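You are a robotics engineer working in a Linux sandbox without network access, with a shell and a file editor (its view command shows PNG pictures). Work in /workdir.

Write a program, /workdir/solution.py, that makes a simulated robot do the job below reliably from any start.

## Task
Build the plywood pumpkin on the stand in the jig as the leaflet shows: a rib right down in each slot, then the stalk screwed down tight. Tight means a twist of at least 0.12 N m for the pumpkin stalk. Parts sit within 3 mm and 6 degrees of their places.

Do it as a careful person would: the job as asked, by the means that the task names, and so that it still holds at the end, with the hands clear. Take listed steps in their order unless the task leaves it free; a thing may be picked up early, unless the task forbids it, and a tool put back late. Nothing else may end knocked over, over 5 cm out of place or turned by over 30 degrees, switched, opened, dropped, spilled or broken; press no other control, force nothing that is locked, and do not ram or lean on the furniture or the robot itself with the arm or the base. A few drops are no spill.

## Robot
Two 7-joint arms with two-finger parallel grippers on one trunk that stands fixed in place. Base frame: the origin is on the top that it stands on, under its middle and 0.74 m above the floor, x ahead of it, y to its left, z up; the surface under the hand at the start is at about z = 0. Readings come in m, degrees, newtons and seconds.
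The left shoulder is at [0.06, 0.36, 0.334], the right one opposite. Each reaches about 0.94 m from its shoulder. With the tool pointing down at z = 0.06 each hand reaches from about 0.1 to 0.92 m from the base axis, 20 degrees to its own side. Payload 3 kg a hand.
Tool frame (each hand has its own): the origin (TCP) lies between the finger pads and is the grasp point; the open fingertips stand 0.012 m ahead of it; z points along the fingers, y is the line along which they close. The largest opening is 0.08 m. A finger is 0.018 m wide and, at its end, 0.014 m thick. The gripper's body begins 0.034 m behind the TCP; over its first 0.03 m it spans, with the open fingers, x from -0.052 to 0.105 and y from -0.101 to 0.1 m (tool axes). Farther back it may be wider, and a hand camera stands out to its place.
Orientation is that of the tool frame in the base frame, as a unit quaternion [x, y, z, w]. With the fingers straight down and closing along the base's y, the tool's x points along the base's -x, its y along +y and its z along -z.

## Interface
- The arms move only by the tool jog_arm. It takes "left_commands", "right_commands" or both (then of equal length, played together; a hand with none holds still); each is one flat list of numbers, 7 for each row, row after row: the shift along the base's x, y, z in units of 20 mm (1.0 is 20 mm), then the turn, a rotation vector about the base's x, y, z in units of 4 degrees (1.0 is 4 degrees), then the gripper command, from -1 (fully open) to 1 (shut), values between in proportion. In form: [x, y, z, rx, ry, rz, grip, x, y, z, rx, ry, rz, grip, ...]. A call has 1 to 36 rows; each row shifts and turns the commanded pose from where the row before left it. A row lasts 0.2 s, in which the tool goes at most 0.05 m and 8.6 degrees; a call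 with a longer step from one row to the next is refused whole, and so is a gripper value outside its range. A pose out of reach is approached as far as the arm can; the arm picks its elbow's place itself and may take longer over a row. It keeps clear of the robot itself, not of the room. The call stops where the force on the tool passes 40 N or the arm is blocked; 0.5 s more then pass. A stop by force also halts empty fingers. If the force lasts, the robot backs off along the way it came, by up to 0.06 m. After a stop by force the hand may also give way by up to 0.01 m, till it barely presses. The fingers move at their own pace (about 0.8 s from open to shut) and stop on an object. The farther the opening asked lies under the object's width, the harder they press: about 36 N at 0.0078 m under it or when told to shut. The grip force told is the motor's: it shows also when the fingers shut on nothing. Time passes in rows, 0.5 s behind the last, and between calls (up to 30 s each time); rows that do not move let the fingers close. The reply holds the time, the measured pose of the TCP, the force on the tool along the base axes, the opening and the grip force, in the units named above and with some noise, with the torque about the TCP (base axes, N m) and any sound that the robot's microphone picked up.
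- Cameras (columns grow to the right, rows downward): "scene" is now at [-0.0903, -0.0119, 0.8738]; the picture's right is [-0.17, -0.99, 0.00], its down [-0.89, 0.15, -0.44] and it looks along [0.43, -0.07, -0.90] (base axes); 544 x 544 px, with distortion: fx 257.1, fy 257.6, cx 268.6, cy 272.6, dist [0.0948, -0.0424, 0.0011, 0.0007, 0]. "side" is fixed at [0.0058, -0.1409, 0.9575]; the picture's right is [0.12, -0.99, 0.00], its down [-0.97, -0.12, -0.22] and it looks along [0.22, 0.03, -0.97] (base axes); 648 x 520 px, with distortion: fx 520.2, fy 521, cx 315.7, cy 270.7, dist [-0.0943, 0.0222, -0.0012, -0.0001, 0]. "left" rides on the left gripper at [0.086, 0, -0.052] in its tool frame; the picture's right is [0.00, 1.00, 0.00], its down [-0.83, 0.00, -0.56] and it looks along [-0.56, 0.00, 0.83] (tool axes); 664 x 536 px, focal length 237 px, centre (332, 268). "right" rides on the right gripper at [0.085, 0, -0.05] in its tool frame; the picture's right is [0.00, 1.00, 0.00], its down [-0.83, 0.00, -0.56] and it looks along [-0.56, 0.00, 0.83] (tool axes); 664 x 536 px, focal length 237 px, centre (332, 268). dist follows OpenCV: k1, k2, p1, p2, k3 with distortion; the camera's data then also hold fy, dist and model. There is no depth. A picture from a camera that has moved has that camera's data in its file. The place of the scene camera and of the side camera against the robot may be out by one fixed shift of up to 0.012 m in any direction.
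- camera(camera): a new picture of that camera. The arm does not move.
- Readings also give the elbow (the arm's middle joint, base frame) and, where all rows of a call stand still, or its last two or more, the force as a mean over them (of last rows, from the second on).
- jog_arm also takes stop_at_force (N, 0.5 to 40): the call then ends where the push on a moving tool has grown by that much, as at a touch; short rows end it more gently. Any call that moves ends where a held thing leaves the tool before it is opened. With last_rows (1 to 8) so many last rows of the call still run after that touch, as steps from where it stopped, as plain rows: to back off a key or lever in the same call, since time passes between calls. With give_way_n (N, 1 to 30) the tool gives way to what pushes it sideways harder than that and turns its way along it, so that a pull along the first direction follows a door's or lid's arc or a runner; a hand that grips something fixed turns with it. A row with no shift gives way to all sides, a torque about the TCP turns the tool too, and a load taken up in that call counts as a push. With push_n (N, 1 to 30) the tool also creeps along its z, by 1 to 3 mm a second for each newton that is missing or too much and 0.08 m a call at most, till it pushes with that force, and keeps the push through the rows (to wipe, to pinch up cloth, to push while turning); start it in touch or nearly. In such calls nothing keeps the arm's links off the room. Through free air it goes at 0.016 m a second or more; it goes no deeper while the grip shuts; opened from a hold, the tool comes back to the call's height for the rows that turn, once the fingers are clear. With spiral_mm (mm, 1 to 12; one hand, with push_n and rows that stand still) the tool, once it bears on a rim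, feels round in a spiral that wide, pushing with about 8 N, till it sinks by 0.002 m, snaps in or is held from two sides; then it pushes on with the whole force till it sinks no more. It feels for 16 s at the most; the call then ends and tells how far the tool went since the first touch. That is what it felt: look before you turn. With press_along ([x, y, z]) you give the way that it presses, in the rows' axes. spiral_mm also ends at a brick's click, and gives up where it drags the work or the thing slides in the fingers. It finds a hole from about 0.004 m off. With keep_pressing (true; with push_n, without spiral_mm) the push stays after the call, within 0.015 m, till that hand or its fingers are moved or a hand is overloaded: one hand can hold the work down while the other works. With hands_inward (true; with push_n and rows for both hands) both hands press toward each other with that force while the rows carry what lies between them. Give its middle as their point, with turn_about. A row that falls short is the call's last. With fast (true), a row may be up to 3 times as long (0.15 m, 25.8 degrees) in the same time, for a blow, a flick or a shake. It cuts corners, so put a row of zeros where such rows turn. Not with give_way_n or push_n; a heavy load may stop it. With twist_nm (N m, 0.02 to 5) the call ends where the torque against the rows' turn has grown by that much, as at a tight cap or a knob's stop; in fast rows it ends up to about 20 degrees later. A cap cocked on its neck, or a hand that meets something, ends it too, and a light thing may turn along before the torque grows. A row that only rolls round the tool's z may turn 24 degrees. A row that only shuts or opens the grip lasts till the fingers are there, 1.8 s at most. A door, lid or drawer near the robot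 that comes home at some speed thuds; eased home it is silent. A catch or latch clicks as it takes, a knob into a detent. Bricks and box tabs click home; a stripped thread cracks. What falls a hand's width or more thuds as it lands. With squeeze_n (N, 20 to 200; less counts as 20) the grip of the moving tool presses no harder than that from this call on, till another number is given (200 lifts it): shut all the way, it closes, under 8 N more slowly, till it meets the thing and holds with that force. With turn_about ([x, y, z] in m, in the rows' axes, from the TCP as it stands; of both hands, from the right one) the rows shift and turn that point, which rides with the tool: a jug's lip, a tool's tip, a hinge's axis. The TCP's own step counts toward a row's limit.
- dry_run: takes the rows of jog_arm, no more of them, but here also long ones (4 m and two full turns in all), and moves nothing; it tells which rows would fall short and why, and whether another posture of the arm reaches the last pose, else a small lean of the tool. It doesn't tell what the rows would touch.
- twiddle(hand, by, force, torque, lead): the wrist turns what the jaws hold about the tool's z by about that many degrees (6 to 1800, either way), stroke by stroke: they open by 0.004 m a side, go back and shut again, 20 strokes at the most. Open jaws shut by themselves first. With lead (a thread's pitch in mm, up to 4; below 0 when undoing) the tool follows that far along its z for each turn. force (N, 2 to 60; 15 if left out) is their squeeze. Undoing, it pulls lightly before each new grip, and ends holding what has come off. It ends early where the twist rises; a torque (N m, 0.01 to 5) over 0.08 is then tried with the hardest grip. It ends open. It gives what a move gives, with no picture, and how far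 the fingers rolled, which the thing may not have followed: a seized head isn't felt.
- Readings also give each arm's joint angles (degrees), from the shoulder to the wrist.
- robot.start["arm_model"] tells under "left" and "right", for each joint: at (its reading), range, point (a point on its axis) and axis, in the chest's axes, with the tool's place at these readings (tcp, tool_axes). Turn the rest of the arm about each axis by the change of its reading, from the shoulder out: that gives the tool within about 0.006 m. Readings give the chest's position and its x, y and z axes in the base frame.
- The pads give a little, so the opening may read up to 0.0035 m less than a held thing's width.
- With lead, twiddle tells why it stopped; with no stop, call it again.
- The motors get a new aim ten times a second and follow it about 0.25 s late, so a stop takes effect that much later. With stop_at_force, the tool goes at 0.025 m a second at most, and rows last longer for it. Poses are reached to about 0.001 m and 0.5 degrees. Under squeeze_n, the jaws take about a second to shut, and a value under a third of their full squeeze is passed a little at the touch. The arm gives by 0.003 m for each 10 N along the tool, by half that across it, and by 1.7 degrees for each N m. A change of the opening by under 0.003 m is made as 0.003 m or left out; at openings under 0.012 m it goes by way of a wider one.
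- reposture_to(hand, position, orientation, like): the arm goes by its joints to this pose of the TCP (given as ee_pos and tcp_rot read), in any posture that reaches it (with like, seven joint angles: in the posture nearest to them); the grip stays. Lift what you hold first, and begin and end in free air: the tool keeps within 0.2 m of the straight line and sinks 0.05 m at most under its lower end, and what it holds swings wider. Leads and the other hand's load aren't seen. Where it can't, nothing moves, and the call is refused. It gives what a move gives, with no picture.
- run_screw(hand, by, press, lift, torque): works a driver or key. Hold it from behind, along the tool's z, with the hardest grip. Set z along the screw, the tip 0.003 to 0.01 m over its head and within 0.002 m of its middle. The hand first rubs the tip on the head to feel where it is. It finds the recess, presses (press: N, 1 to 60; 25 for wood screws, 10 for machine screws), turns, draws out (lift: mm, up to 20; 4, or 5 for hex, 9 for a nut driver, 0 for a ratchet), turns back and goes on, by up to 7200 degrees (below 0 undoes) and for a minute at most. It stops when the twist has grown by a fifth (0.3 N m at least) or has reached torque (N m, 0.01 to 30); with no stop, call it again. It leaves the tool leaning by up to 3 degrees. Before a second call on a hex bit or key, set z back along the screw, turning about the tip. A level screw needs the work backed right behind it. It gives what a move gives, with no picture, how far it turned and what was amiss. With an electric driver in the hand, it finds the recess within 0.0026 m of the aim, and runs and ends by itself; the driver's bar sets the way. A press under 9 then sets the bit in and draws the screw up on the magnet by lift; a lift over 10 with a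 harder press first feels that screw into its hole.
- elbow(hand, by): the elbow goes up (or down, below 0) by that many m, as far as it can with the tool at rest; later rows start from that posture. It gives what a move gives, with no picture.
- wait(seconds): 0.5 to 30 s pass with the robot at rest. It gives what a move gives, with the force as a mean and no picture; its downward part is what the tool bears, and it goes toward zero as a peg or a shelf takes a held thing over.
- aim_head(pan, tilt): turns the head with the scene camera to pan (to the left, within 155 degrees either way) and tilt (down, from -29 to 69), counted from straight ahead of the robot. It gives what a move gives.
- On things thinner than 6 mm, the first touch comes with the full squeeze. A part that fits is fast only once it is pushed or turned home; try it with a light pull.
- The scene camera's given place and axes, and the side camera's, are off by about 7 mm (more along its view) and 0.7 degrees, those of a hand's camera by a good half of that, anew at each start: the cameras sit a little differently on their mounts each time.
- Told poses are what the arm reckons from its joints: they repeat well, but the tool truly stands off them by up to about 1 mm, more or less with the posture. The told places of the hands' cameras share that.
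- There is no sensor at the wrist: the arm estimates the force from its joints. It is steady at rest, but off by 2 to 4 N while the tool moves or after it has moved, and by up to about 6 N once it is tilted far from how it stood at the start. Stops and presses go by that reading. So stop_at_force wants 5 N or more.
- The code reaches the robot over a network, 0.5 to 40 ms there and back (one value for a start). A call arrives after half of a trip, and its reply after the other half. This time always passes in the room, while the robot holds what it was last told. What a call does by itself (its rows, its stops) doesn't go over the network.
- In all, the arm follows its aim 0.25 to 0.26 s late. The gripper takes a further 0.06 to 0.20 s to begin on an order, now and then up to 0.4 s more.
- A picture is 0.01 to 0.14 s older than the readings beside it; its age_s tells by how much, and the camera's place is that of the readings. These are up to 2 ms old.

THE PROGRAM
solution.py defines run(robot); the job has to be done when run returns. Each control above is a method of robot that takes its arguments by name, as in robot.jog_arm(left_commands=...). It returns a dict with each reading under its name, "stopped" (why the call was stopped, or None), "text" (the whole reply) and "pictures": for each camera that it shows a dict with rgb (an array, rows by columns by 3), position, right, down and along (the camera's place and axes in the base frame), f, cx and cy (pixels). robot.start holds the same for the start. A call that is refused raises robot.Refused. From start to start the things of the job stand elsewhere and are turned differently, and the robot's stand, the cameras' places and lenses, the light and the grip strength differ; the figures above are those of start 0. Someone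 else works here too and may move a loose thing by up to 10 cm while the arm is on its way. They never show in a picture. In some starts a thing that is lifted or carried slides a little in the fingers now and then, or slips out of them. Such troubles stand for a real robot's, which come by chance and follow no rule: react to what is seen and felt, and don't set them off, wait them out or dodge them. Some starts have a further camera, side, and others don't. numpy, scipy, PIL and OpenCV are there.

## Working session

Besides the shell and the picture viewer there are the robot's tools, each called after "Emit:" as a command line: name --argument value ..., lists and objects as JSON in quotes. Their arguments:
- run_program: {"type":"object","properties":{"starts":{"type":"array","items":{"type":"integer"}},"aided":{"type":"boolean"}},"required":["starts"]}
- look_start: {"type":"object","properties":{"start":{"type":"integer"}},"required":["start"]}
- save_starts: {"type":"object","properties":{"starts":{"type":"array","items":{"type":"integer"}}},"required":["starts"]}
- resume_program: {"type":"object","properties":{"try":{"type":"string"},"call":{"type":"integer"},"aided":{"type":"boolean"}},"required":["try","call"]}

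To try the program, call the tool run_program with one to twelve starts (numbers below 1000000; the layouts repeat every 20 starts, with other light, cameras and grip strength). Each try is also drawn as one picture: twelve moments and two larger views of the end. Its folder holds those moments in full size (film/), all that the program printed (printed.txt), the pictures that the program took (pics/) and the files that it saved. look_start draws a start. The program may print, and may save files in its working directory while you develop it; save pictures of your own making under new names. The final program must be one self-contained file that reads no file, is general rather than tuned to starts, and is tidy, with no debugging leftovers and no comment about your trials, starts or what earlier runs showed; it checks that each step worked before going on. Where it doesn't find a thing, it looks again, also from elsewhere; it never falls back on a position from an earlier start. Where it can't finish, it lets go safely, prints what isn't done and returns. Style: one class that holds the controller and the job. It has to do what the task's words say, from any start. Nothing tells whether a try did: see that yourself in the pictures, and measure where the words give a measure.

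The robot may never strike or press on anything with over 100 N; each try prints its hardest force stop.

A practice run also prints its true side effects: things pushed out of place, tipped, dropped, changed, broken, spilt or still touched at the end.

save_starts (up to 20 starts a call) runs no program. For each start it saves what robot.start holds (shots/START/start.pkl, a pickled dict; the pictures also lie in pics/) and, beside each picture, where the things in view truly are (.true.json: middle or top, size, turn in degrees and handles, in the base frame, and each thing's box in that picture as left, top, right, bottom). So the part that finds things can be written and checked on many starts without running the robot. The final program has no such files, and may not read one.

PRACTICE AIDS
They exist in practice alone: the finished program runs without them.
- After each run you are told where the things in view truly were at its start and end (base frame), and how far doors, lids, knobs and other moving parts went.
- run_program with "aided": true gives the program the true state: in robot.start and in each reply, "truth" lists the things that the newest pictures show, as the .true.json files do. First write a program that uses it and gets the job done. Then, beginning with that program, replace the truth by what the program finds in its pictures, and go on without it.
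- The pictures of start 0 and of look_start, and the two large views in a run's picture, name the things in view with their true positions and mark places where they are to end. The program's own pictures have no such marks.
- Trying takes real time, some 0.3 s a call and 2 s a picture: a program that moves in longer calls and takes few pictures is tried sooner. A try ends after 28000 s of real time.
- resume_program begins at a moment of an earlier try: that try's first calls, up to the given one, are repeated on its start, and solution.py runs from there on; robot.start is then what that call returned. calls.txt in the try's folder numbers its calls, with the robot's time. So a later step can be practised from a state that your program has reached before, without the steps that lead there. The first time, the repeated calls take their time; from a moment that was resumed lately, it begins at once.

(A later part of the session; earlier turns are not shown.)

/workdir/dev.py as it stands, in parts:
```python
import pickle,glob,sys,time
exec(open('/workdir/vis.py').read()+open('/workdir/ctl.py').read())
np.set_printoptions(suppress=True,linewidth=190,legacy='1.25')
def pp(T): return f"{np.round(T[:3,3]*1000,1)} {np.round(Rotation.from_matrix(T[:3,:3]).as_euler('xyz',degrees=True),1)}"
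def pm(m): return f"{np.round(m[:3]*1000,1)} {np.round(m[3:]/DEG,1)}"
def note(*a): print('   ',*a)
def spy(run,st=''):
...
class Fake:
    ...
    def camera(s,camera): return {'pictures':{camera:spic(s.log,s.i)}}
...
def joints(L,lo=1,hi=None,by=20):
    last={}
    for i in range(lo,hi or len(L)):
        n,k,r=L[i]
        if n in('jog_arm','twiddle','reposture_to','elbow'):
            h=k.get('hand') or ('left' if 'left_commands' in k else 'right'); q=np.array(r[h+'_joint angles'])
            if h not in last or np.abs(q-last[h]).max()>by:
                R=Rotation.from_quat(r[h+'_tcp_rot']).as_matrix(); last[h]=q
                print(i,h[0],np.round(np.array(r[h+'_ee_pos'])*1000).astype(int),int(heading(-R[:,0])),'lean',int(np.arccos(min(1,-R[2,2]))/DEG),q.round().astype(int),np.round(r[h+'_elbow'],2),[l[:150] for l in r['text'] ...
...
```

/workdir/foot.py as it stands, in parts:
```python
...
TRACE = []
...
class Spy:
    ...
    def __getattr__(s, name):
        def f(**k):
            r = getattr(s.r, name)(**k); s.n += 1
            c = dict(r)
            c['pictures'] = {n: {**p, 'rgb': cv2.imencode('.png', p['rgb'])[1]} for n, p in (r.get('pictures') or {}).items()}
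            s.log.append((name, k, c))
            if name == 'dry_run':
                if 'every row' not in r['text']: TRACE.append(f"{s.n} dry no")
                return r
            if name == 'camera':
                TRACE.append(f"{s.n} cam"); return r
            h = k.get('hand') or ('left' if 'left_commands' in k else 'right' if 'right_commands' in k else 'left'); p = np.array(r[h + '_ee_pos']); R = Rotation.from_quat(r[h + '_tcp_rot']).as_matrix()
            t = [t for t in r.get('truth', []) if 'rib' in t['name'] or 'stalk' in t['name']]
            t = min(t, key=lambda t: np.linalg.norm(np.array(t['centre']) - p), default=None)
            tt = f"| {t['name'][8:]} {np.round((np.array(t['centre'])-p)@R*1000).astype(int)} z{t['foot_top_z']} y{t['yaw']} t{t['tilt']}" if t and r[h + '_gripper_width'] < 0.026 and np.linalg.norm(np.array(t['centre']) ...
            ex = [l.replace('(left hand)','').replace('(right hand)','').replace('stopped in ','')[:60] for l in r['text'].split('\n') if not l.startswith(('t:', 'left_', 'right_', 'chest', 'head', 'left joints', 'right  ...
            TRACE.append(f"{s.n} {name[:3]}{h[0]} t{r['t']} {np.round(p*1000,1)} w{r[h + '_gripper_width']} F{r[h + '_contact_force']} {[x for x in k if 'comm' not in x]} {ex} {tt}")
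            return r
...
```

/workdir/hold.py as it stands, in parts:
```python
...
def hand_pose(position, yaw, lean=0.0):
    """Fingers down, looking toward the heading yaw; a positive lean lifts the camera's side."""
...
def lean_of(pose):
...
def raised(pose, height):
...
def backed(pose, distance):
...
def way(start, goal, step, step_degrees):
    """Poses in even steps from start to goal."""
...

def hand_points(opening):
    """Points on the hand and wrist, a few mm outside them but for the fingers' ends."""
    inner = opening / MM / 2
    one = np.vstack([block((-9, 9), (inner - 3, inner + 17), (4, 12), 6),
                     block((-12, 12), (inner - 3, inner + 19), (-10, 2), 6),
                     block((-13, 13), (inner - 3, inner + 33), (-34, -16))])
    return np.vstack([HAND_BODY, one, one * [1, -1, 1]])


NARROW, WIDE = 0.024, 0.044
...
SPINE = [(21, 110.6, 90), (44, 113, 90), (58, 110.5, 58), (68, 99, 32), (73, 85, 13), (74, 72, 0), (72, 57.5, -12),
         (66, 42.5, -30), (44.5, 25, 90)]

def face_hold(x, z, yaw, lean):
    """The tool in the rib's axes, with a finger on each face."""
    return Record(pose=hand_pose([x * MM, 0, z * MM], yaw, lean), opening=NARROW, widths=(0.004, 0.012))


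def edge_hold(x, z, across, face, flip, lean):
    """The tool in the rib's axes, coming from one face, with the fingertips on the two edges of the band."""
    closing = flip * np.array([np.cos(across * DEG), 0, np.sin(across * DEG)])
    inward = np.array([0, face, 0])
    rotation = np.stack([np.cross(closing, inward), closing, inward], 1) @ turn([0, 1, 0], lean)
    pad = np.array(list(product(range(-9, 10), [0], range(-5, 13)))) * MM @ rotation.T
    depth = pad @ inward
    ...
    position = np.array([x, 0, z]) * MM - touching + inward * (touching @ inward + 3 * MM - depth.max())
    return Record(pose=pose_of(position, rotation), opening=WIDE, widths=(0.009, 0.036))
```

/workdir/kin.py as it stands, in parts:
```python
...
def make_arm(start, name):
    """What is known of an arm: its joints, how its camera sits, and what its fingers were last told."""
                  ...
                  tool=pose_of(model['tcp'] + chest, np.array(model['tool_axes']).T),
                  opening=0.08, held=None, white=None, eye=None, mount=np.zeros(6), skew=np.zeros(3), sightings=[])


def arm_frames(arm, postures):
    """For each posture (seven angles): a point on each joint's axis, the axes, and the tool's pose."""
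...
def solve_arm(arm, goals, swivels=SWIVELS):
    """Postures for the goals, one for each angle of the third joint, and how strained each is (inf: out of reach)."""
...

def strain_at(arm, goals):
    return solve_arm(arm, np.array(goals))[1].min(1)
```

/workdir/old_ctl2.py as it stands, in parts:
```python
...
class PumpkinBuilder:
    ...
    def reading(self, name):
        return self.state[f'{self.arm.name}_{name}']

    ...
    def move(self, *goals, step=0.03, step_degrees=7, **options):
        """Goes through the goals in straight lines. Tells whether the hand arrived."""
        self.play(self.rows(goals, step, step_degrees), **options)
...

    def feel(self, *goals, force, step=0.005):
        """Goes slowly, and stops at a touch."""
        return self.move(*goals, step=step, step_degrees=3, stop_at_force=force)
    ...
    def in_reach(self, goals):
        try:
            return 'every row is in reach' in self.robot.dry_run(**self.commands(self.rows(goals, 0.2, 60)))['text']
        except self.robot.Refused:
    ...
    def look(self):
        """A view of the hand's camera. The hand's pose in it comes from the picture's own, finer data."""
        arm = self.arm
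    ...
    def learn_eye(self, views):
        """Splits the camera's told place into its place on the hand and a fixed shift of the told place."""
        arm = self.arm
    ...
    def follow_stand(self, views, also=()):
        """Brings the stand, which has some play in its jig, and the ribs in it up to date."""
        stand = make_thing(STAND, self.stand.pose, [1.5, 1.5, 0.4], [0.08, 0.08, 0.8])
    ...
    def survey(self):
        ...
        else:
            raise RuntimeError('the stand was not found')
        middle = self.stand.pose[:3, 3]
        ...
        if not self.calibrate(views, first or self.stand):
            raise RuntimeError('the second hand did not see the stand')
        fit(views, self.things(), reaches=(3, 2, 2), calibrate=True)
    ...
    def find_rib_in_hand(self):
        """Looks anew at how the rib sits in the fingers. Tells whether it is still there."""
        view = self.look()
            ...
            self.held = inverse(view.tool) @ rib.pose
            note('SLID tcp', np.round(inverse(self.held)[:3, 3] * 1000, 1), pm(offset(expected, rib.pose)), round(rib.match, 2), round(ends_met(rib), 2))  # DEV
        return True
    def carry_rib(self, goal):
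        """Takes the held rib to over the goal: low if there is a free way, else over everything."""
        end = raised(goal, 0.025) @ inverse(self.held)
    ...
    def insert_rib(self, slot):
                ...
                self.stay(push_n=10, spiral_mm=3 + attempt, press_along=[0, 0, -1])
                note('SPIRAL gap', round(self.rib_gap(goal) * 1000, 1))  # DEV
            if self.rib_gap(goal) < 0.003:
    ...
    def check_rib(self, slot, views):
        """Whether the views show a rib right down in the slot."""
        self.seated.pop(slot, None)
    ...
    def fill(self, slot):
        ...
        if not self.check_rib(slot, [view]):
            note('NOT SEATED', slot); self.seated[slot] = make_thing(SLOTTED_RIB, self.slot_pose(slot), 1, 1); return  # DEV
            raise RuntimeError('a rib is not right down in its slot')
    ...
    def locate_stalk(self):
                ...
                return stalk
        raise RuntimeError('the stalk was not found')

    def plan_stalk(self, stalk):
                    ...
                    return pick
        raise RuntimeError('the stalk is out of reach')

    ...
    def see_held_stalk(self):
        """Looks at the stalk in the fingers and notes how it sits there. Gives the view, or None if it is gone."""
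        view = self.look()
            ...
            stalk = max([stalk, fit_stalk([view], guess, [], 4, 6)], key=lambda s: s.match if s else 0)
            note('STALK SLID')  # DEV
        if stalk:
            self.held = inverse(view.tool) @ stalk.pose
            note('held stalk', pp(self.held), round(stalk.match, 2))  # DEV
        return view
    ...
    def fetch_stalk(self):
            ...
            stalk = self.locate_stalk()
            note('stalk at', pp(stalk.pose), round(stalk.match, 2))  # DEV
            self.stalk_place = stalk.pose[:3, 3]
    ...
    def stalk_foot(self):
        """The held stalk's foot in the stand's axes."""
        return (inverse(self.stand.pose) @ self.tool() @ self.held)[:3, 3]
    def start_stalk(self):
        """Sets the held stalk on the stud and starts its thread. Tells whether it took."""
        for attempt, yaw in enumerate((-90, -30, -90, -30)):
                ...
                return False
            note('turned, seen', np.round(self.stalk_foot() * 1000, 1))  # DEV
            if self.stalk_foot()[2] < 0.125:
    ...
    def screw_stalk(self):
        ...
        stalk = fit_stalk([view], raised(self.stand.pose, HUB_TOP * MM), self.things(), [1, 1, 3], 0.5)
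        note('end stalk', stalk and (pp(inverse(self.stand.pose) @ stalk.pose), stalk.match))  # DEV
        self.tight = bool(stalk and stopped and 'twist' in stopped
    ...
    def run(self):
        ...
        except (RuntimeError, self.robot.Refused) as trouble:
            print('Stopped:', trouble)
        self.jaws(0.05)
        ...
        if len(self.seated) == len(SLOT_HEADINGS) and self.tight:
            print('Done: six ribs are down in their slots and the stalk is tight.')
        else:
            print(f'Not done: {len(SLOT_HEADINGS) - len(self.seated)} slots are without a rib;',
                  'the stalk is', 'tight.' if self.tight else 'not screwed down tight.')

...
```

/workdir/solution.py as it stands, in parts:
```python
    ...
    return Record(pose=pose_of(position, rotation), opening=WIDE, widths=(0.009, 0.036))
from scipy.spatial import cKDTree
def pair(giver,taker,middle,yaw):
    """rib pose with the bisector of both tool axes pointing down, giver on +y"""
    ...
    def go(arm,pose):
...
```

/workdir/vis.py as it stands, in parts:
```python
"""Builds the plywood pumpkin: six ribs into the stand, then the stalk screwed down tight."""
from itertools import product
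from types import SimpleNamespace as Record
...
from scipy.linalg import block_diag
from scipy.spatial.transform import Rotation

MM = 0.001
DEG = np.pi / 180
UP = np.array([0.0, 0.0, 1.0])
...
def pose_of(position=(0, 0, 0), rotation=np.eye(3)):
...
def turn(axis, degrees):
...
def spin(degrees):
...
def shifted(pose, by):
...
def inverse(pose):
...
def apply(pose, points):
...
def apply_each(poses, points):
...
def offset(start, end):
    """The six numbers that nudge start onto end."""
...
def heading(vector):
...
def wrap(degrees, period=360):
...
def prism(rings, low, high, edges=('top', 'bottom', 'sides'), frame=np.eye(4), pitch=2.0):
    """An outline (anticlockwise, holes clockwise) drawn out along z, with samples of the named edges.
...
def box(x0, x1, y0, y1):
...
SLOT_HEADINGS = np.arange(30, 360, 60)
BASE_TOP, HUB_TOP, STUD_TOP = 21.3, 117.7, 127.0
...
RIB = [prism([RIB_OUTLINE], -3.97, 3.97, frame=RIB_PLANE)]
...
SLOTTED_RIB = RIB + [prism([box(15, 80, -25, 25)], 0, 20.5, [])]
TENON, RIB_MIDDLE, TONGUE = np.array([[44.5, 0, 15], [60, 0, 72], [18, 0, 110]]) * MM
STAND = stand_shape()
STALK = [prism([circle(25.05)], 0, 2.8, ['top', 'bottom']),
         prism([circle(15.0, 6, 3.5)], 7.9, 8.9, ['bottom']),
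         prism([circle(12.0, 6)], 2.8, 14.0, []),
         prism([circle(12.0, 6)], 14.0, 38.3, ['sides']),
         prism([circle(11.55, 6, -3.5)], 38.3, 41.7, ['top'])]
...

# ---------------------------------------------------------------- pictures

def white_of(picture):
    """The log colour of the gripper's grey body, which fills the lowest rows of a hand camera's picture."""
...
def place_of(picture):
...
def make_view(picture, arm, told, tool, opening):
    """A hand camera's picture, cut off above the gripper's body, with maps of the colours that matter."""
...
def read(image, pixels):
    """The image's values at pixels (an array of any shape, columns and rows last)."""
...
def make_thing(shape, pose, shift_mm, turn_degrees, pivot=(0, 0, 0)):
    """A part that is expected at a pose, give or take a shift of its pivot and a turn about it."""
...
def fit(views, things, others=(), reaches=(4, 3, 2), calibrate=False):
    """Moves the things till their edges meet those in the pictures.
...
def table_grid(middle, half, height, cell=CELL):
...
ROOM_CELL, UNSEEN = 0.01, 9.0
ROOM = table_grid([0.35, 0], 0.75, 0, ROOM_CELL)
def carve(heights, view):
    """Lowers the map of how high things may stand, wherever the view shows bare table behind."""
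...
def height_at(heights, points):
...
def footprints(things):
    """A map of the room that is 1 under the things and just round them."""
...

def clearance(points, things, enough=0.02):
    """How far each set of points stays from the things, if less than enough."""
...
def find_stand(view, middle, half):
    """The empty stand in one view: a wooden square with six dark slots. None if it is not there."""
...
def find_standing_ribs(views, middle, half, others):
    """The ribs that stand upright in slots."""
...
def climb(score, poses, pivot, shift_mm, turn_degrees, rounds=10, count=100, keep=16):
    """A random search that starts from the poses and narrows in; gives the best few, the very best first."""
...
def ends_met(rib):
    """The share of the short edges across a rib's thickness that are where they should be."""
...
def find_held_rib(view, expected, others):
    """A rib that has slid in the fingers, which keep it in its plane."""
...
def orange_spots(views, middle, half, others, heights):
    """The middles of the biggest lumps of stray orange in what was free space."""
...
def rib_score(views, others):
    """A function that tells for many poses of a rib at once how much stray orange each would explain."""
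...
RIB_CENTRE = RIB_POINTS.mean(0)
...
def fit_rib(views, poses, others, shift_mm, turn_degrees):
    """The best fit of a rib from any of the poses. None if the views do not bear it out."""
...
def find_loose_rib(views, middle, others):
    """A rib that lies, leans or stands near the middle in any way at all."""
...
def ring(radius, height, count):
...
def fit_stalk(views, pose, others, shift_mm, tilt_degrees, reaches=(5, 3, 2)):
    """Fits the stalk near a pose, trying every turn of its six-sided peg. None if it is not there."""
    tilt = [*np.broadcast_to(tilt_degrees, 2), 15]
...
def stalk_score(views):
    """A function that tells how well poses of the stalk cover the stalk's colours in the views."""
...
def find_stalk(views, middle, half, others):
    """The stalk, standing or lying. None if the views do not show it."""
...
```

```bash
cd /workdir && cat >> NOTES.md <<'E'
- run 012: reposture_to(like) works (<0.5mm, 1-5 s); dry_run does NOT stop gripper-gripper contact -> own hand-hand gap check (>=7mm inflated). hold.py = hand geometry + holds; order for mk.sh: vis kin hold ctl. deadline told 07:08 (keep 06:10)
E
grep -h "twi" runs/009_start19/trace.txt | cut -c1-400 | tail -4; python - <<'E'
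import pickle
s,L=pickle.load(open('/workdir/runs/009_start19/spy.pkl','rb'))
for n,k,r in L:
    if n=='twiddle': print(repr(r['stopped']), [l for l in r['text'].split('\n') if not l.startswith(('left','right','t:','chest','head'))], [x for x in r if not x.startswith(('left','right'))])
E
cat >> hold.py <<'E'


def stalk_hold(yaw, lean, height, back):
    return Record(pose=backed(hand_pose(height * MM * UP, yaw, lean), back * MM), opening=WIDE, widths=(0.018, 0.03),
                  cost=(lean != 0) * 10 + abs(lean) / 8 + abs(height - 28) / 6 + back / 4, touch=0)


# Holds from which a rib can go into its slot. The camera sees a rib best from the side of its tongue (yaw 0).
TOP_HOLDS = [face_hold(x, z, yaw, lean, abs(lean) / 8 + yaw / 30 + (z - 101) / 6)
             for (x, z), yaw, lean in product([(59, 101), (54, 108), (49, 114)], (0, 180), (0, -7, 7, -14, 14, -24, 24))]
OTHER_HOLDS = ([face_hold(x, z, yaw, lean, 6) for (x, z, _), yaw, lean in product(SPINE, (0, 180), range(0, 360, 15))]
               + [edge_hold(*place, face, flip, lean) for place, face, flip, lean
                  in product(SPINE, (1, -1), (1, -1), (0, 12, -12, 22, -22, 34, -34, 45, -45))])
STALK_HOLDS = ([stalk_hold(yaw, 0, 28, 0) for yaw in range(0, 360, 15)]
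               + [stalk_hold(yaw, lean, height, 0) for yaw, lean, height
                  in product(range(0, 360, 15), (12, -12, 22, -22, 32, -32), (30, 36))]
               + [stalk_hold(yaw, sign * lean, 25, back) for yaw, sign, lean, back
                  in product((0, 180), (1, -1), range(45, 115, 8), (0, 4))])

RIB_RIM = RIB[0].samples[::3, 0]
STALK_RIM = np.vstack([ring(25, 0, 18), ring(12, 42, 6)])
RACK = [prism([box(13, 82, -33, 33)], 0, 20.5, [])]
JIG = [prism([box(-85, 85, -50, 50)], 0, 12, []), prism([box(-50, 50, -85, 85)], 0, 12, [])]


def takers(pose, opening):
    """The top holds that the other hand has room for while one hand is at this pose in the rib's axes."""
    giver = cKDTree(apply(pose, hand_points(opening)))
    for hold in TOP_HOLDS:
        if giver.query(apply(hold.pose, hand_points(hold.opening)), distance_upper_bound=0.007)[0].min() > 0.007:
            yield hold


def meeting(left, right):
    """The turn of a rib that makes two tools, given in its axes, come down on it from the left and from the right."""
    up, leftward = (v / np.linalg.norm(v) for v in (-(left + right)[:3, 2], (right - left)[:3, 2]))
    return np.stack([np.cross(leftward, up), leftward, up])
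E
python - <<'E'
s=open('/workdir/hold.py').read()
def rep(a,b):
    global s
    assert s.count(a)==1,(s.count(a),a); s=s.replace(a,b)
rep('def face_hold(x, z, yaw, lean):','def face_hold(x, z, yaw, lean, cost):')
rep('''    return Record(pose=hand_pose([x * MM, 0, z * MM], yaw, lean), opening=NARROW, widths=(0.004, 0.012))''','''    return Record(pose=hand_pose([x * MM, 0, z * MM], yaw, lean), opening=NARROW, widths=(0.004, 0.012), cost=cost,
                  touch=0)''')
rep('''opening=WIDE, widths=(0.009, 0.036))''','''opening=WIDE, widths=(0.009, 0.036),
                  cost=6 + abs(z - 72) / 15 + abs(lean) / 20, touch=0.003)''')
rep('def hand_points(opening):','@cache\ndef hand_points(opening):')
open('/workdir/hold.py','w').write(s)
s=open('/workdir/vis.py').read()
rep('from itertools import product','from functools import cache\nfrom itertools import product')
rep('from scipy.spatial.transform','from scipy.spatial import cKDTree\nfrom scipy.spatial.transform')
rep('''def clearance(points, things, enough=0.02):''','''def fenced(heights, things, robot_parts):
    """The map to plan by: no entries for what is known by its shape, a little margin, and walls round the table."""
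    seen = (heights == 0).astype(np.uint8)
    heights = cv2.dilate(np.minimum(heights, 0.28) * (1 - footprints(things)), np.ones((3, 3), np.uint8))
    for position, radius in robot_parts:
        near = np.linalg.norm((ROOM - position)[..., :2], axis=2) < radius
        heights[near], seen[near] = 0, 1
    table = cv2.fillConvexPoly(np.zeros_like(seen), cv2.convexHull(cv2.findNonZero(seen)), 1)
    return np.where(table > 0, heights, UNSEEN)


def clearance(points, things, enough=0.02):''')
open('/workdir/vis.py','w').write(s)
s=open('/workdir/kin.py').read()
s=s[:s.index('def strain_at')]+'''BALL = np.array([np.array(way) / np.linalg.norm(way) for way in product((-1, 0, 1), repeat=3) if any(way)])


def link_points(arm, postures):
    """For each posture, points on the wrist and on the near half of the forearm."""
    points = arm_frames(arm, postures)[0]
    middles = [points[:, 6]] + [points[:, 4] + part * (points[:, 3] - points[:, 4]) for part in (0, 0.25, 0.5)]
    return np.concatenate([middle[:, None] + 0.065 * BALL for middle in middles], 1)
'''
s=s.replace("opening=0.08, held=None,","opening=0.08, held=None, rim=None,")
open('/workdir/kin.py','w').write(s)
E
cat > ctl.py <<'E'


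# ---------------------------------------------------------------- the job

LOOKOUTS = [((0.30, -0.05, 0.36), -45), ((0.28, -0.15, 0.33), 10), ((0.36, 0.10, 0.36), -85),
            ((0.40, -0.20, 0.36), -170), ((0.38, 0.22, 0.36), 0), ((0.50, 0.00, 0.40), -90)]
CLEAR_HEIGHT = 0.185
APPROACH = 0.055
TOUCHING = -0.0015
TIGHT_NM = 0.2


class Trouble(Exception):
    """The job cannot go on."""


class PumpkinBuilder:
    """Works with one arm at a time, led by that arm's hand camera; the other arm waits out of the way."""

    def __init__(self, robot):
        self.robot, self.state = robot, robot.start
        self.arms = [make_arm(robot.start, name) for name in ('left', 'right')]
        self.arm = self.arms[0]
        self.heights = np.full(ROOM.shape[:2], UNSEEN, np.float32)
        self.stand, self.stalk, self.fixtures = None, None, []
        self.racked, self.loose, self.seated = [], [], {}
        self.last_place = None
        self.tight = False

    # ---- moving

    def call(self, name, **arguments):
        self.state = getattr(self.robot, name)(**arguments)
        return self.state['stopped']

    def reading(self, name):
        return self.state[f'{self.arm.name}_{name}']

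    def tool(self):
        return pose_of(self.reading('ee_pos'), Rotation.from_quat(self.reading('tcp_rot')).as_matrix())

    def holding(self):
        return self.arm.held is not None and self.reading('gripper_width') > 0.004

    def other_arm(self):
        return self.arms[self.arm is self.arms[0]]

    def path(self, goals, step, step_degrees):
        poses = [self.tool()]
        for goal in goals:
            poses += way(poses[-1], goal, step, step_degrees)
        return poses

    def rows(self, goals, step, step_degrees):
        poses = self.path(goals, step, step_degrees)
        return [[*((b - a)[:3, 3] / 0.02), *(Rotation.from_matrix(b[:3, :3] @ a[:3, :3].T).as_rotvec() / DEG / 4)]
                for a, b in zip(poses, poses[1:])]

    def commands(self, rows):
        grip = 1 - self.arm.opening / 0.04
        return {self.arm.name + '_commands': [float(value) for row in rows for value in (*row, grip)]}

    def play(self, rows, **options):
        for first in range(0, len(rows), 36):
            if self.call('jog_arm', **self.commands(rows[first:first + 36]), **options):
                break
        return self.state['stopped']

    def is_at(self, goal):
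        miss = offset(goal, self.tool())
        return np.linalg.norm(miss[:3]) < 0.004 and np.linalg.norm(miss[3:]) < 2.5 * DEG

    def move(self, *goals, step=0.03, step_degrees=7, **options):
        """Goes through the goals in straight lines. Tells whether the hand arrived."""
        self.play(self.rows(goals, step, step_degrees), **options)
        return self.is_at(goals[-1])

    def feel(self, *goals, force, step=0.005):
        """Goes slowly, and stops at a touch."""
        return self.move(*goals, step=step, step_degrees=3, stop_at_force=force)

    def stay(self, **options):
        return self.play([[0] * 6], **options)

    def jaws(self, opening):
        self.arm.opening = opening
        if opening:
            self.arm.held = None
        self.stay()

    def dry_run(self, goals, step=0.1, step_degrees=40):
        try:
            return self.robot.dry_run(**self.commands(self.rows(goals, step, step_degrees)))['text']
        except self.robot.Refused:
            return ''

    def in_reach(self, goals):
        return 'every row is in reach' in self.dry_run(goals)

    def load_points(self):
        """Points on what the hand holds, in the tool's axes."""
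        return apply(self.arm.held, self.arm.rim) if self.arm.held is not None else np.zeros((0, 3))

    def lifted(self, pose, height=CLEAR_HEIGHT):
        """The pose, raised if need be till the hand and its load are wholly above that height."""
        lowest = apply(pose, np.vstack([hand_points(0.08), self.load_points()]))[:, 2].min()
        return raised(pose, max(0.0, height - lowest))

    def rise(self, height=CLEAR_HEIGHT):
        goal = self.lifted(self.tool(), height)
        return self.is_at(goal) or self.move(goal)

    def travel(self, *goals):
        """Goes over everything to the first goal, in a posture from which the arm can go on through the others."""
        if not any(words in self.dry_run(goals[-1:], 4, 360) for words in ('every row is in reach', 'another posture')):
            return False
        above, loaded = self.lifted(goals[0]), self.holding()
        postures, strain = (values[0] for values in solve_arm(self.arm, goals[-1][None]))
        for index in np.argsort(strain)[:min(3, np.isfinite(strain).sum())]:
            if not self.rise() or self.holding() != loaded:
                return False
            try:
                self.call('reposture_to', hand=self.arm.name, position=above[:3, 3].tolist(), like=postures[index].tolist(),
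                          orientation=Rotation.from_matrix(above[:3, :3]).as_quat().tolist())
            except self.robot.Refused:
                continue
            if self.is_at(above) and self.in_reach(goals):
                return self.is_at(goals[0]) or self.move(goals[0])
        return False

    def rest(self):
        if not self.travel(hand_pose([0.32, 0.39 * self.arm.side, 0.7], 0)):
            self.rise(0.4)

    def use(self, arm):
        """Sends the working arm to its rest if the other one is wanted."""
        if arm is not self.arm:
            self.rest()
            self.arm = arm

    # ---- planning

    def things(self, but=None):
        parts = [self.stand, self.stalk, *self.racked, *self.loose, *self.seated.values(), *self.fixtures]
        return [thing for thing in parts if thing is not None and thing is not but]

    def space(self, but=None):
        """What is in the way: the things of known shape, and a map of heights for all else."""
        robot_parts = [(arm.shoulder, 0.16) for arm in self.arms] + [(np.zeros(3), 0.12)]
        return Record(things=self.things(but), heights=fenced(self.heights, self.things(), robot_parts))

    @staticmethod
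    def gap(points, space):
        """The least room round the points; below TOUCHING they would meet something."""
        above = (points[:, 2] - height_at(space.heights, points)).min()
        return above if above < TOUCHING else clearance(points, space.things)

    def costs(self, arm, poses, points, space, approach=0.0):
        """How hard each pose is for an arm whose hand takes up the points, and the way to it; inf if impossible."""
        postures, strain = solve_arm(arm, np.array(poses))
        links = link_points(arm, postures[np.arange(len(poses)), strain.argmin(1)])
        costs = strain.min(1) + (lean_of(np.array(poses)) - 35).clip(0) / 5
        for index in np.flatnonzero(np.isfinite(costs)):
            entry = backed(poses[index], approach)
            steps = [backed(poses[index], approach / 2), entry, raised(entry, 0.04), raised(entry, 0.09)] * (approach > 0)
            gap = self.gap(np.vstack([links[index], apply(poses[index], points)]), space)
            if gap > TOUCHING and steps:
                gap = min(gap, self.gap(np.vstack(apply_each(np.array(steps), points)), space))
            costs[index] += np.inf if gap < TOUCHING else max(0, 0.003 - gap) / 0.002
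        return costs

    def hold_costs(self, arm, pose, holds, space):
        """How hard it is for the arm to take, or let go of, a part at that pose by each of the holds."""
        costs, tools = np.full(len(holds), np.inf), pose @ np.array([hold.pose for hold in holds])
        for opening in (NARROW, WIDE):
            chosen = np.flatnonzero((lean_of(tools) < 62) & [hold.opening == opening for hold in holds])
            if len(chosen):
                costs[chosen] = self.costs(arm, tools[chosen], hand_points(opening), space, APPROACH)
        return costs

    def slot_pose(self, slot):
        return self.stand.pose @ spin(slot)

    def empty_slots(self):
        """In an order that leaves low, free ways to the later ones; slots with a rib lying across them are left out."""
        first = min(SLOT_HEADINGS, key=lambda slot: abs(wrap(heading(self.slot_pose(slot)[:, 0]) - 30)))
        return [int(slot) for slot in (first + np.array([0, 60, 120, -60, -120, -180])) % 360 if slot not in self.seated]

    def slot_costs(self, arm, holds, but=None):
        """For each empty slot, how hard it is to put a rib in by each of the holds."""
        space, strays = self.space(but), [rib for rib in [*self.loose, self.stalk] if rib and rib is not but]
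        return {slot: self.hold_costs(arm, self.slot_pose(slot), holds, space) for slot in self.empty_slots()
                if min(clearance(apply(raised(self.slot_pose(slot), up), RIB_RIM), strays) for up in (0, 0.02)) > 0.002}

    # ---- looking

    def look(self):
        """A view of the hand's camera. The hand's pose in it comes from the picture's own, finer data."""
        arm = self.arm
        picture = self.robot.camera(camera=arm.name)['pictures'][arm.name]
        if arm.white is None:
            arm.white, arm.eye = white_of(picture), inverse(self.tool()) @ place_of(picture)
        arm.sightings.append((self.tool(), place_of(picture)))
        told = shifted(place_of(picture), -arm.skew)
        view = make_view(picture, arm, told, told @ inverse(arm.eye), self.reading('gripper_width'))
        carve(self.heights, view)
        return view

    def learn_eye(self, views):
        """Splits the camera's told place into its place on the hand and a fixed shift of the told place."""
        arm = self.arm
        slopes = np.vstack([np.c_[tool[:3, :3], np.eye(3)[:, :2]] for tool, _ in arm.sightings])
        gaps = np.concatenate([(told - tool)[:3, 3] for tool, told in arm.sightings])
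        solution = np.linalg.lstsq(slopes, gaps, rcond=None)[0]
        axes = Rotation.from_matrix([tool[:3, :3].T @ told[:3, :3] for tool, told in arm.sightings]).mean()
        skew = np.r_[solution[3:], 0]
        for view in views:
            view.told = shifted(view.told, arm.skew - skew)
        arm.eye, arm.skew = pose_of(solution[:3], axes.as_matrix()), skew

    def look_from(self, poses):
        """A view from each of the poses that the hand gets to."""
        return [self.look() for pose in poses if self.travel(pose)]

    def look_round(self, point, height, back, count, arms=None):
        """Views of a point from several sides, by the working arm unless the other gets round it much better."""
        yaws, space = np.arange(0, 360, 15), self.space()
        poses = [hand_pose([*point[:2], height] - turn(UP, yaw) @ [back, 0, 0], yaw) for yaw in yaws]
        rings = [(arm, self.costs(arm, poses, hand_points(0.08), space) < 5) for arm in arms or self.arms]
        arm, usable = max(rings, key=lambda ring: ring[1].sum() * (2 if ring[0] is self.arm else 1))
        self.use(arm)
        chosen = list(np.flatnonzero(usable))
        while len(chosen) > count:
            gaps = (np.roll(yaws[chosen], -1) - np.roll(yaws[chosen], 1)) % 360
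            del chosen[gaps.argmin()]
        return self.look_from(poses[index] for index in chosen)

    def follow_stand(self, views, also=()):
        """Brings the stand, which has some play in its jig, and the ribs in it up to date."""
        stand = make_thing(STAND, self.stand.pose, [1.5, 1.5, 0.4], [0.08, 0.08, 0.8])
        fit(views, [stand], [*self.things(but=self.stand), *also])
        note('stand', pm(offset(self.stand.pose, stand.pose)), round(stand.match, 2), round(stand.seen))  # DEV
        if stand.match > 0.5:
            for rib in self.seated.values():
                rib.pose = stand.pose @ inverse(self.stand.pose) @ rib.pose
            self.stand = stand
        return stand.match > 0.5

    # ---- getting ready

    def survey(self):
        """Finds the stand, learns from several views of it how each hand's camera sits, and finds the parts."""
        for self.arm in self.arms:
            self.rise(0.35)
        self.use(self.arms[0])
        for position, yaw in LOOKOUTS:
            views = self.look_from([hand_pose(position, yaw)])
            first = find_stand(views[0], position, 0.4) if views else None
            if first and self.calibrate(views, first):
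                break
        else:
            raise Trouble('the stand was not found')
        middle = self.last_place = self.stand.pose[:3, 3]
        self.racked = find_standing_ribs(views, middle, 0.36, [self.stand])
        fit(views, self.things(), reaches=(2, 2), calibrate=True)
        self.fixtures = [Record(shape=RACK, pose=rib.pose) for rib in self.racked]
        self.fixtures.append(Record(shape=JIG, pose=self.stand.pose))
        self.stalk = find_stalk(views, middle, 0.45, self.things())
        note('survey', len(views), pm(self.arm.mount), pp(self.stand.pose), [round(t.match, 2) for t in [self.stand, *self.racked]], self.stalk and pp(self.stalk.pose))  # DEV
        self.use(self.arms[1])
        if not any(self.calibrate([], self.stand) for _ in range(2)):
            raise Trouble('the second hand did not see the stand')
        note('survey', pm(self.arm.mount), pp(self.stand.pose), round(self.stand.match, 2))  # DEV

    def calibrate(self, views, first):
        """Looks at the stand from all sides, far and near, and fits the stand and the camera's mount together."""
        middle = first.pose[:3, 3] * [1, 1, 0]
        level = pose_of(middle, turn(UP, heading(first.pose[:, 0])))
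        self.stand = make_thing(STAND, level, [20, 20, 0.05], [0.05, 0.05, 5])
        views += self.look_round(middle, 0.36, 0.15, 2 + 3 * len(views), [self.arm])
        views += self.look_round(middle, 0.2, 0.025, 4, [self.arm])
        found = [(view, find_stand(view, middle, 0.12)) for view in views]
        found = [(view, stand) for view, stand in found if stand]
        if len(found) < 4:
            return False
        views[:] = [view for view, _ in found]
        self.learn_eye(views)
        for view, stand in found:
            alike = stand.pose if stand.pose[:3, 0] @ level[:3, 0] > 0 else stand.pose @ spin(180)
            view.error = offset(view.told, level @ inverse(alike) @ view.told)
        fit(views, [self.stand], self.racked, reaches=(3, 2, 2), calibrate=True)
        if self.stand.match < 0.6:
            self.arm.mount = np.zeros(6)
        return self.stand.match >= 0.6

    # ---- taking and leaving parts

    def go_for(self, plans):
        """Takes the hand over the part by the cheapest plan that works, and gives that plan. None if none does."""
        for plan in sorted(plans, key=lambda plan: plan.cost)[:24]:
            if plan.cost == np.inf:
                break
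            self.use(plan.arm)
            self.arm.opening = plan.hold.opening
            pick = plan.pose @ plan.hold.pose
            if self.travel(backed(pick, APPROACH), pick):
                note('plan', plan.arm.name, round(plan.cost, 1), 'hold', pp(plan.hold.pose), plan.hold.opening, 'lean', round(lean_of(pick)), self.reading('joint angles'))  # DEV
                return plan
        return None

    def grip(self, pose, hold, rim):
        """Feels its way on to a part and shuts the fingers. Tells whether the part is in them."""
        pick = pose @ hold.pose
        self.jaws(hold.opening)
        self.feel(backed(pick, 0.03), backed(pick, 0.005), force=9)
        if self.is_at(backed(pick, 0.005)):
            self.feel(backed(pick, -hold.touch), force=6, step=0.002)
            if self.state['stopped']:
                self.move(raised(self.tool(), 0.001))
        if self.is_at(pick):
            self.jaws(0)
            if hold.widths[0] < self.reading('gripper_width') < hold.widths[1]:
                self.arm.held, self.arm.rim = inverse(self.tool()) @ pose, rim
                self.last_place = apply(pose, rim.mean(0))
                return True
            self.jaws(hold.opening)
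        note('NOGRIP', pm(offset(pick, self.tool())))  # DEV
        self.feel(backed(pick, APPROACH), force=12)
        return False

    def let_go(self, opening):
        self.jaws(opening)
        self.move(backed(self.tool(), APPROACH), step=0.02)

    def free_spots(self):
        """Bare places on the table where a hand can work at ease, the best first."""
        spots, space = table_grid([0.28, 0], 0.3, 0, 0.03).reshape(-1, 3), self.space()
        spots = spots[np.linalg.norm(spots, axis=1) > 0.16]
        ease = np.min([solve_arm(arm, np.array([hand_pose(spot + 0.02 * UP, -90 * arm.side) for spot in spots]))[1].min(1)
                       for arm in self.arms], 0)
        room = sum(np.array([self.gap(spot + ring(radius, 2, 24), space) > 0 for spot in spots]).astype(int)
                   for radius in (0, 20, 35, 50, 65, 80, 100))
        return spots[np.argsort(ease - 2 * room)][:8]

    def put_down(self, axis):
        """Sets the held part on a bare place, with the axis (in the part's axes) as near to upright as can be."""
        points, load, puts = np.vstack([hand_points(WIDE)]), self.load_points(), []
        for spot, yaw, most in product(self.free_spots(), range(0, 360, 30), (50, 40, 30, 20)):
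            plumb = hand_pose(0, yaw)[:3, :3]
            swing = Rotation.align_vectors([UP], [plumb @ self.arm.held[:3, :3] @ axis])[0].as_rotvec()
            angle = np.linalg.norm(swing) / DEG + 1e-9
            rotation = Rotation.from_rotvec(swing * min(1, most / angle)).as_matrix() @ plumb
            turned_load = load @ rotation.T
            put = pose_of(spot - [*turned_load.mean(0)[:2], turned_load[:, 2].min()], rotation)
            puts.append((max(0, angle - most) / 3 + len(puts) / 200, put))
        costs = self.costs(self.arm, [put for _, put in puts], points, self.space(), APPROACH) + [c for c, _ in puts]
        for index in np.argsort(costs)[:min(12, np.isfinite(costs).sum())]:
            put = puts[index][1]
            if self.travel(raised(put, 0.015), put):
                note('put down', pp(put @ self.arm.held), 'lean', round(lean_of(put)), round(costs[index], 1))  # DEV
                self.feel(raised(put, -0.004), force=5, step=0.002)
                self.last_place = apply(self.tool(), load.mean(0))
                self.let_go(WIDE)
                return
            if not self.holding():
                return
        raise Trouble('there is no room to set a part down')

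    # ---- finding ribs

    def check_rib(self, slot, views):
        """Whether the views show a rib right down in the slot."""
        self.seated.pop(slot, None)
        rib = make_thing(SLOTTED_RIB, self.slot_pose(slot), [0.5, 0.7, 4], [0.6, 0.4, 0.6], TENON)
        fit(views, [rib], self.things())
        error = apply(inverse(self.slot_pose(slot)) @ rib.pose, RIB_MIDDLE) - RIB_MIDDLE
        note('check', slot, np.round(error * 1000, 1), round(rib.match, 2), round(rib.seen))  # DEV
        if rib.match > 0.6 and np.linalg.norm(error) < 0.0025:
            self.seated[slot] = rib
        return slot in self.seated

    def search_rib(self):
        """Looks for a rib that is unaccounted for: round where one was last, then round the stand and both sides."""
        middle = self.stand.pose[:3, 3]
        for place in (self.last_place, middle, middle + [-0.1, 0.3, 0], middle + [0, -0.28, 0]):
            views = self.look_round(place, 0.33, 0.13, 4)
            if any([self.check_rib(slot, views) for slot in self.empty_slots()]):
                return
            for spot in orange_spots(views, place, 0.4, self.things(), self.space().heights) if len(views) > 1 else ():
                rough = find_loose_rib(views, spot, self.things())
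                note('spot', np.round(spot, 3), rough and (pp(rough.pose), round(rough.match, 2)))  # DEV
                spot = apply(rough.pose, RIB_CENTRE) if rough else spot
                near = self.look_round(spot, 0.21, 0.06, 3)
                near += views[:max(0, 3 - len(near))]
                rib = (rough and fit_rib(near, [rough.pose], self.things(), 3, 3)) or find_loose_rib(near, spot, self.things())
                if rib:
                    note('FOUND', pp(rib.pose), np.round(apply(rib.pose, RIB_CENTRE), 3), round(rib.match, 2), round(rib.orange, 2))  # DEV
                    self.loose.append(rib)
                    return

    # ---- taking ribs

    def rack_plans(self):
        """Ways to take a racked rib to the next slot: short, with little turning, and easy on the arm."""
        space, plans = self.space(), []
        for arm in self.arms:
            into = self.slot_costs(arm, TOP_HOLDS)
            for rib in self.racked:
                picking = self.hold_costs(arm, rib.pose, TOP_HOLDS, space)
                for (rank, slot), (index, hold) in product(enumerate(into), enumerate(TOP_HOLDS)):
                    carry = (self.slot_pose(slot) - rib.pose) @ hold.pose
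                    crowding = sum(1 - clearance(apply(self.slot_pose(slot), RIB_RIM), [stray], 0.15) / 0.15
                                   for stray in self.loose)
                    cost = (picking[index] + into[slot][index] + hold.cost + np.linalg.norm(carry[:3, 3]) / 0.01
                            + np.linalg.norm(carry[:3, :3]) * 2 + 12 * rank + 150 * crowding + (arm is not self.arm))
                    plans.append(Record(cost=cost, arm=arm, part=rib, pose=rib.pose, hold=hold, slot=slot))
        return plans

    def loose_plans(self, rib):
        """Ways to pick up a stray rib: best to go straight into a slot, else to pass to the other hand, else any."""
        space, plans = self.space(), []
        for arm in self.arms:
            into = np.min([[np.inf] * len(TOP_HOLDS), *self.slot_costs(arm, TOP_HOLDS, rib).values()], 0)
            onward = np.r_[into, np.full(len(OTHER_HOLDS), np.inf)]
            for hold, cost, after in zip(TOP_HOLDS + OTHER_HOLDS,
                                         self.hold_costs(arm, rib.pose, TOP_HOLDS + OTHER_HOLDS, space), onward):
                if cost < np.inf:
                    after = min(after, 10 if any(takers(hold.pose, hold.opening)) else 25)
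                    plans.append(Record(cost=cost + hold.cost + after + (arm is not self.arm), arm=arm, part=rib,
                                        pose=rib.pose, hold=hold, slot=None))
        note('loose plans', len(plans), np.round(sorted(p.cost for p in plans)[:4], 1))  # DEV
        return plans

    def take_racked_rib(self, rib, hold):
        """Grips a rib that stands in a rack and draws it out. A rib that is not as expected is looked for anew."""
        self.racked = [other for other in self.racked if other is not rib]
        self.last_place = apply(rib.pose, RIB_CENTRE)
        seen = make_thing(SLOTTED_RIB, rib.pose, [1.5, 1.5, 0.3], [0.5, 0.3, 0.5], TENON)
        fit([self.look()], [seen], self.things())
        note('pre', pm(offset(rib.pose, seen.pose)), round(seen.match, 2))  # DEV
        if seen.match > 0.55 and self.grip(seen.pose, hold, RIB_RIM):
            view, gripped = self.look(), make_thing(SLOTTED_RIB, seen.pose, [1, 1, 0.5], [0.7, 0.3, 0.7], TENON)
            fit([view], [gripped], self.things())
            note('grip', pm(offset(seen.pose, gripped.pose)), round(gripped.match, 2), round(ends_met(gripped), 2))  # DEV
            self.arm.held = inverse(view.tool) @ (gripped if gripped.match > 0.55 else seen).pose
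            self.move(raised(self.tool(), 0.025), step=0.01)

    def take_loose_rib(self, rib, hold):
        """Grips a stray rib, if it is still as it was seen, and lifts it clear."""
        self.loose = [other for other in self.loose if other is not rib]
        self.last_place = apply(rib.pose, RIB_CENTRE)
        seen = fit_rib([self.look()], [rib.pose], self.things(), 1.5, 1)
        note('pre', seen and (pm(offset(rib.pose, seen.pose)), round(seen.match, 2)))  # DEV
        if seen and self.grip(seen.pose, hold, RIB_RIM):
            if not self.feel(raised(self.tool(), 0.045), force=12) and self.holding():
                note('HOOKED')  # DEV
                self.let_go(hold.opening)

    def fetch_rib(self):
        """Tries to get a rib into a hand: a stray one if it can be gripped, else a racked one. Gives the slot meant."""
        if len(self.seated) + len(self.racked) + len(self.loose) < len(SLOT_HEADINGS):
            self.search_rib()
        plan = self.go_for([plan for rib in self.loose for plan in self.loose_plans(rib)])
        if plan:
            self.take_loose_rib(plan.part, plan.hold)
            return None
        plan = self.go_for(self.rack_plans())
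        if plan:
            self.take_racked_rib(plan.part, plan.hold)
            return plan.slot
        if self.empty_slots():
            raise Trouble('a rib cannot be gripped where it lies' if self.loose + self.racked else 'a rib was not found')
        return None

    # ---- ribs in the hand

    def rib_stayed(self, view):
        """Whether the rib sits between the finger pads as it did; small shifts are taken into account."""
        expected, pivot = view.tool @ self.arm.held, inverse(self.arm.held)[:3, 3]
        firm = make_thing(RIB, expected, [0.15, 0.5, 0.15], [0.5, 0.06, 0.5], pivot)
        loose = make_thing(RIB, expected, [1.5, 0.5, 1.5], [0.5, 1, 0.5], pivot)
        fit([view], [firm], self.things(), reaches=(3, 2, 2))
        fit([view], [loose], self.things(), reaches=(5, 3, 2, 2))
        note('held', [(np.round((apply(inverse(expected) @ r.pose, np.array([TENON, TONGUE])) - [TENON, TONGUE]) * 1000, 1).tolist(), round(r.match, 2), round(ends_met(r), 2)) for r in (firm, loose)])  # DEV
        for rib in (firm, loose):
            if rib.match > 0.7 and ends_met(rib) > 0.55:
                self.arm.held = inverse(view.tool) @ rib.pose
                return True
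        return False

    def see_held_rib(self):
        """Looks anew at how the rib sits in the fingers. Tells whether it is still there."""
        if not self.holding():
            return False
        view, held = self.look(), self.arm.held
        if abs(held[1, 1]) < 0.7:
            guesses = climb(rib_score([view], self.things()), [view.tool @ held] * 20, inverse(held)[:3, 3], 1.5, 5,
                            count=400)
            rib = fit_rib([view], [view.tool @ held, guesses[0]], self.things(), 2, 4)
            note('edge held', rib and (pm(offset(view.tool @ held, rib.pose)), round(rib.match, 2)))  # DEV
        else:
            self.arm.held = flat_in_fingers(held)
            rib = None if self.rib_stayed(view) else find_held_rib(view, view.tool @ self.arm.held, self.things())
            rib and note('SLID tcp', np.round((inverse(rib.pose) @ view.tool)[:3, 3] * 1000, 1), pm(offset(view.tool @ held, rib.pose)), round(rib.match, 2), round(ends_met(rib), 2))  # DEV
        if rib:
            self.arm.held = inverse(view.tool) @ rib.pose
        return True

    def slot_for_held_rib(self, wanted):
        """The wanted slot, or else the easiest, that the rib can go into as it is held now. None if there is none."""
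        hold = Record(pose=inverse(self.arm.held), opening=NARROW)
        if abs(hold.pose[1, 1]) < 0.9 or lean_of(hold.pose) > 35 or hold.pose[2, 3] < 0.09:
            return None
        costs = {slot: cost[0] - 10 * (slot == wanted) for slot, cost in self.slot_costs(self.arm, [hold]).items()}
        return min((slot for slot in costs if costs[slot] < np.inf), key=costs.get, default=None)

    def meeting_plans(self):
        """Poses of the held rib at which the other hand can take it by a hold that suits a slot."""
        giver, taker, space = self.arm, self.other_arm(), self.space()
        own, holds = inverse(giver.held), list(takers(inverse(giver.held), self.grip_opening()))
        into = np.min([[np.inf] * len(holds), *self.slot_costs(taker, holds).values()], 0) if holds else []
        plans = []
        for onward, hold in sorted(zip(into, holds), key=lambda pair: pair[0] + pair[1].cost)[:4]:
            level = meeting(*(own, hold.pose)[::int(giver.side)])
            ribs = np.array([pose_of([x, y, z], turn(UP, yaw) @ turn([0, 1, 0], tilt) @ level) @ pose_of(-RIB_CENTRE)
                             for x, y, z, yaw, tilt in product((0.24, 0.32, 0.4), (-0.06, 0.04), (0.17, 0.26),
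                                                               (-35, 0, 35), (0, 30))])
            costs = (self.costs(giver, ribs @ own, np.vstack([hand_points(WIDE), self.load_points()]), space, 0.12)
                     + self.costs(taker, ribs @ hold.pose, hand_points(NARROW), space, 0.12))
            plans += [Record(cost=cost + onward + hold.cost + 30 * apply(rib, RIB_CENTRE)[2], pose=rib, hold=hold)
                      for cost, rib in zip(costs, ribs) if cost + onward < np.inf]
        return sorted(plans, key=lambda plan: plan.cost)

    def grip_opening(self):
        return NARROW if self.reading('gripper_width') < 0.011 else WIDE

    def hand_over(self):
        """Passes the held rib to the other hand, which takes it by its top. Tells whether a way was found."""
        giver, taker, opening = self.arm, self.other_arm(), self.grip_opening()
        for plan in self.meeting_plans()[:6]:
            offer = plan.pose @ inverse(giver.held)
            if not (self.travel(offer) and self.in_reach([backed(offer, 0.12)])):
                if self.holding():
                    continue
            if not self.see_held_rib():
                return True
            if not any(hold is plan.hold for hold in takers(inverse(giver.held), opening)):
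                continue
            rib = self.tool() @ giver.held
            note('meet', giver.name, pp(rib), round(plan.cost, 1), 'taker', pp(plan.hold.pose))  # DEV
            self.arm, taker.opening, take = taker, NARROW, rib @ plan.hold.pose
            taken = (self.travel(backed(take, 0.13), take) and self.move(backed(take, APPROACH), step=0.015)
                     and self.grip(rib, plan.hold, RIB_RIM))
            if taken:
                self.arm = giver
                self.jaws(opening)
            self.move(backed(self.tool(), 0.12 if taken else 0.07), step=0.015)
            self.use(self.other_arm())
            if taken or not self.holding():
                return True
        return False

    def carry_rib(self, goal):
        """Takes the held rib to over the goal: low if there is a free way, else over everything."""
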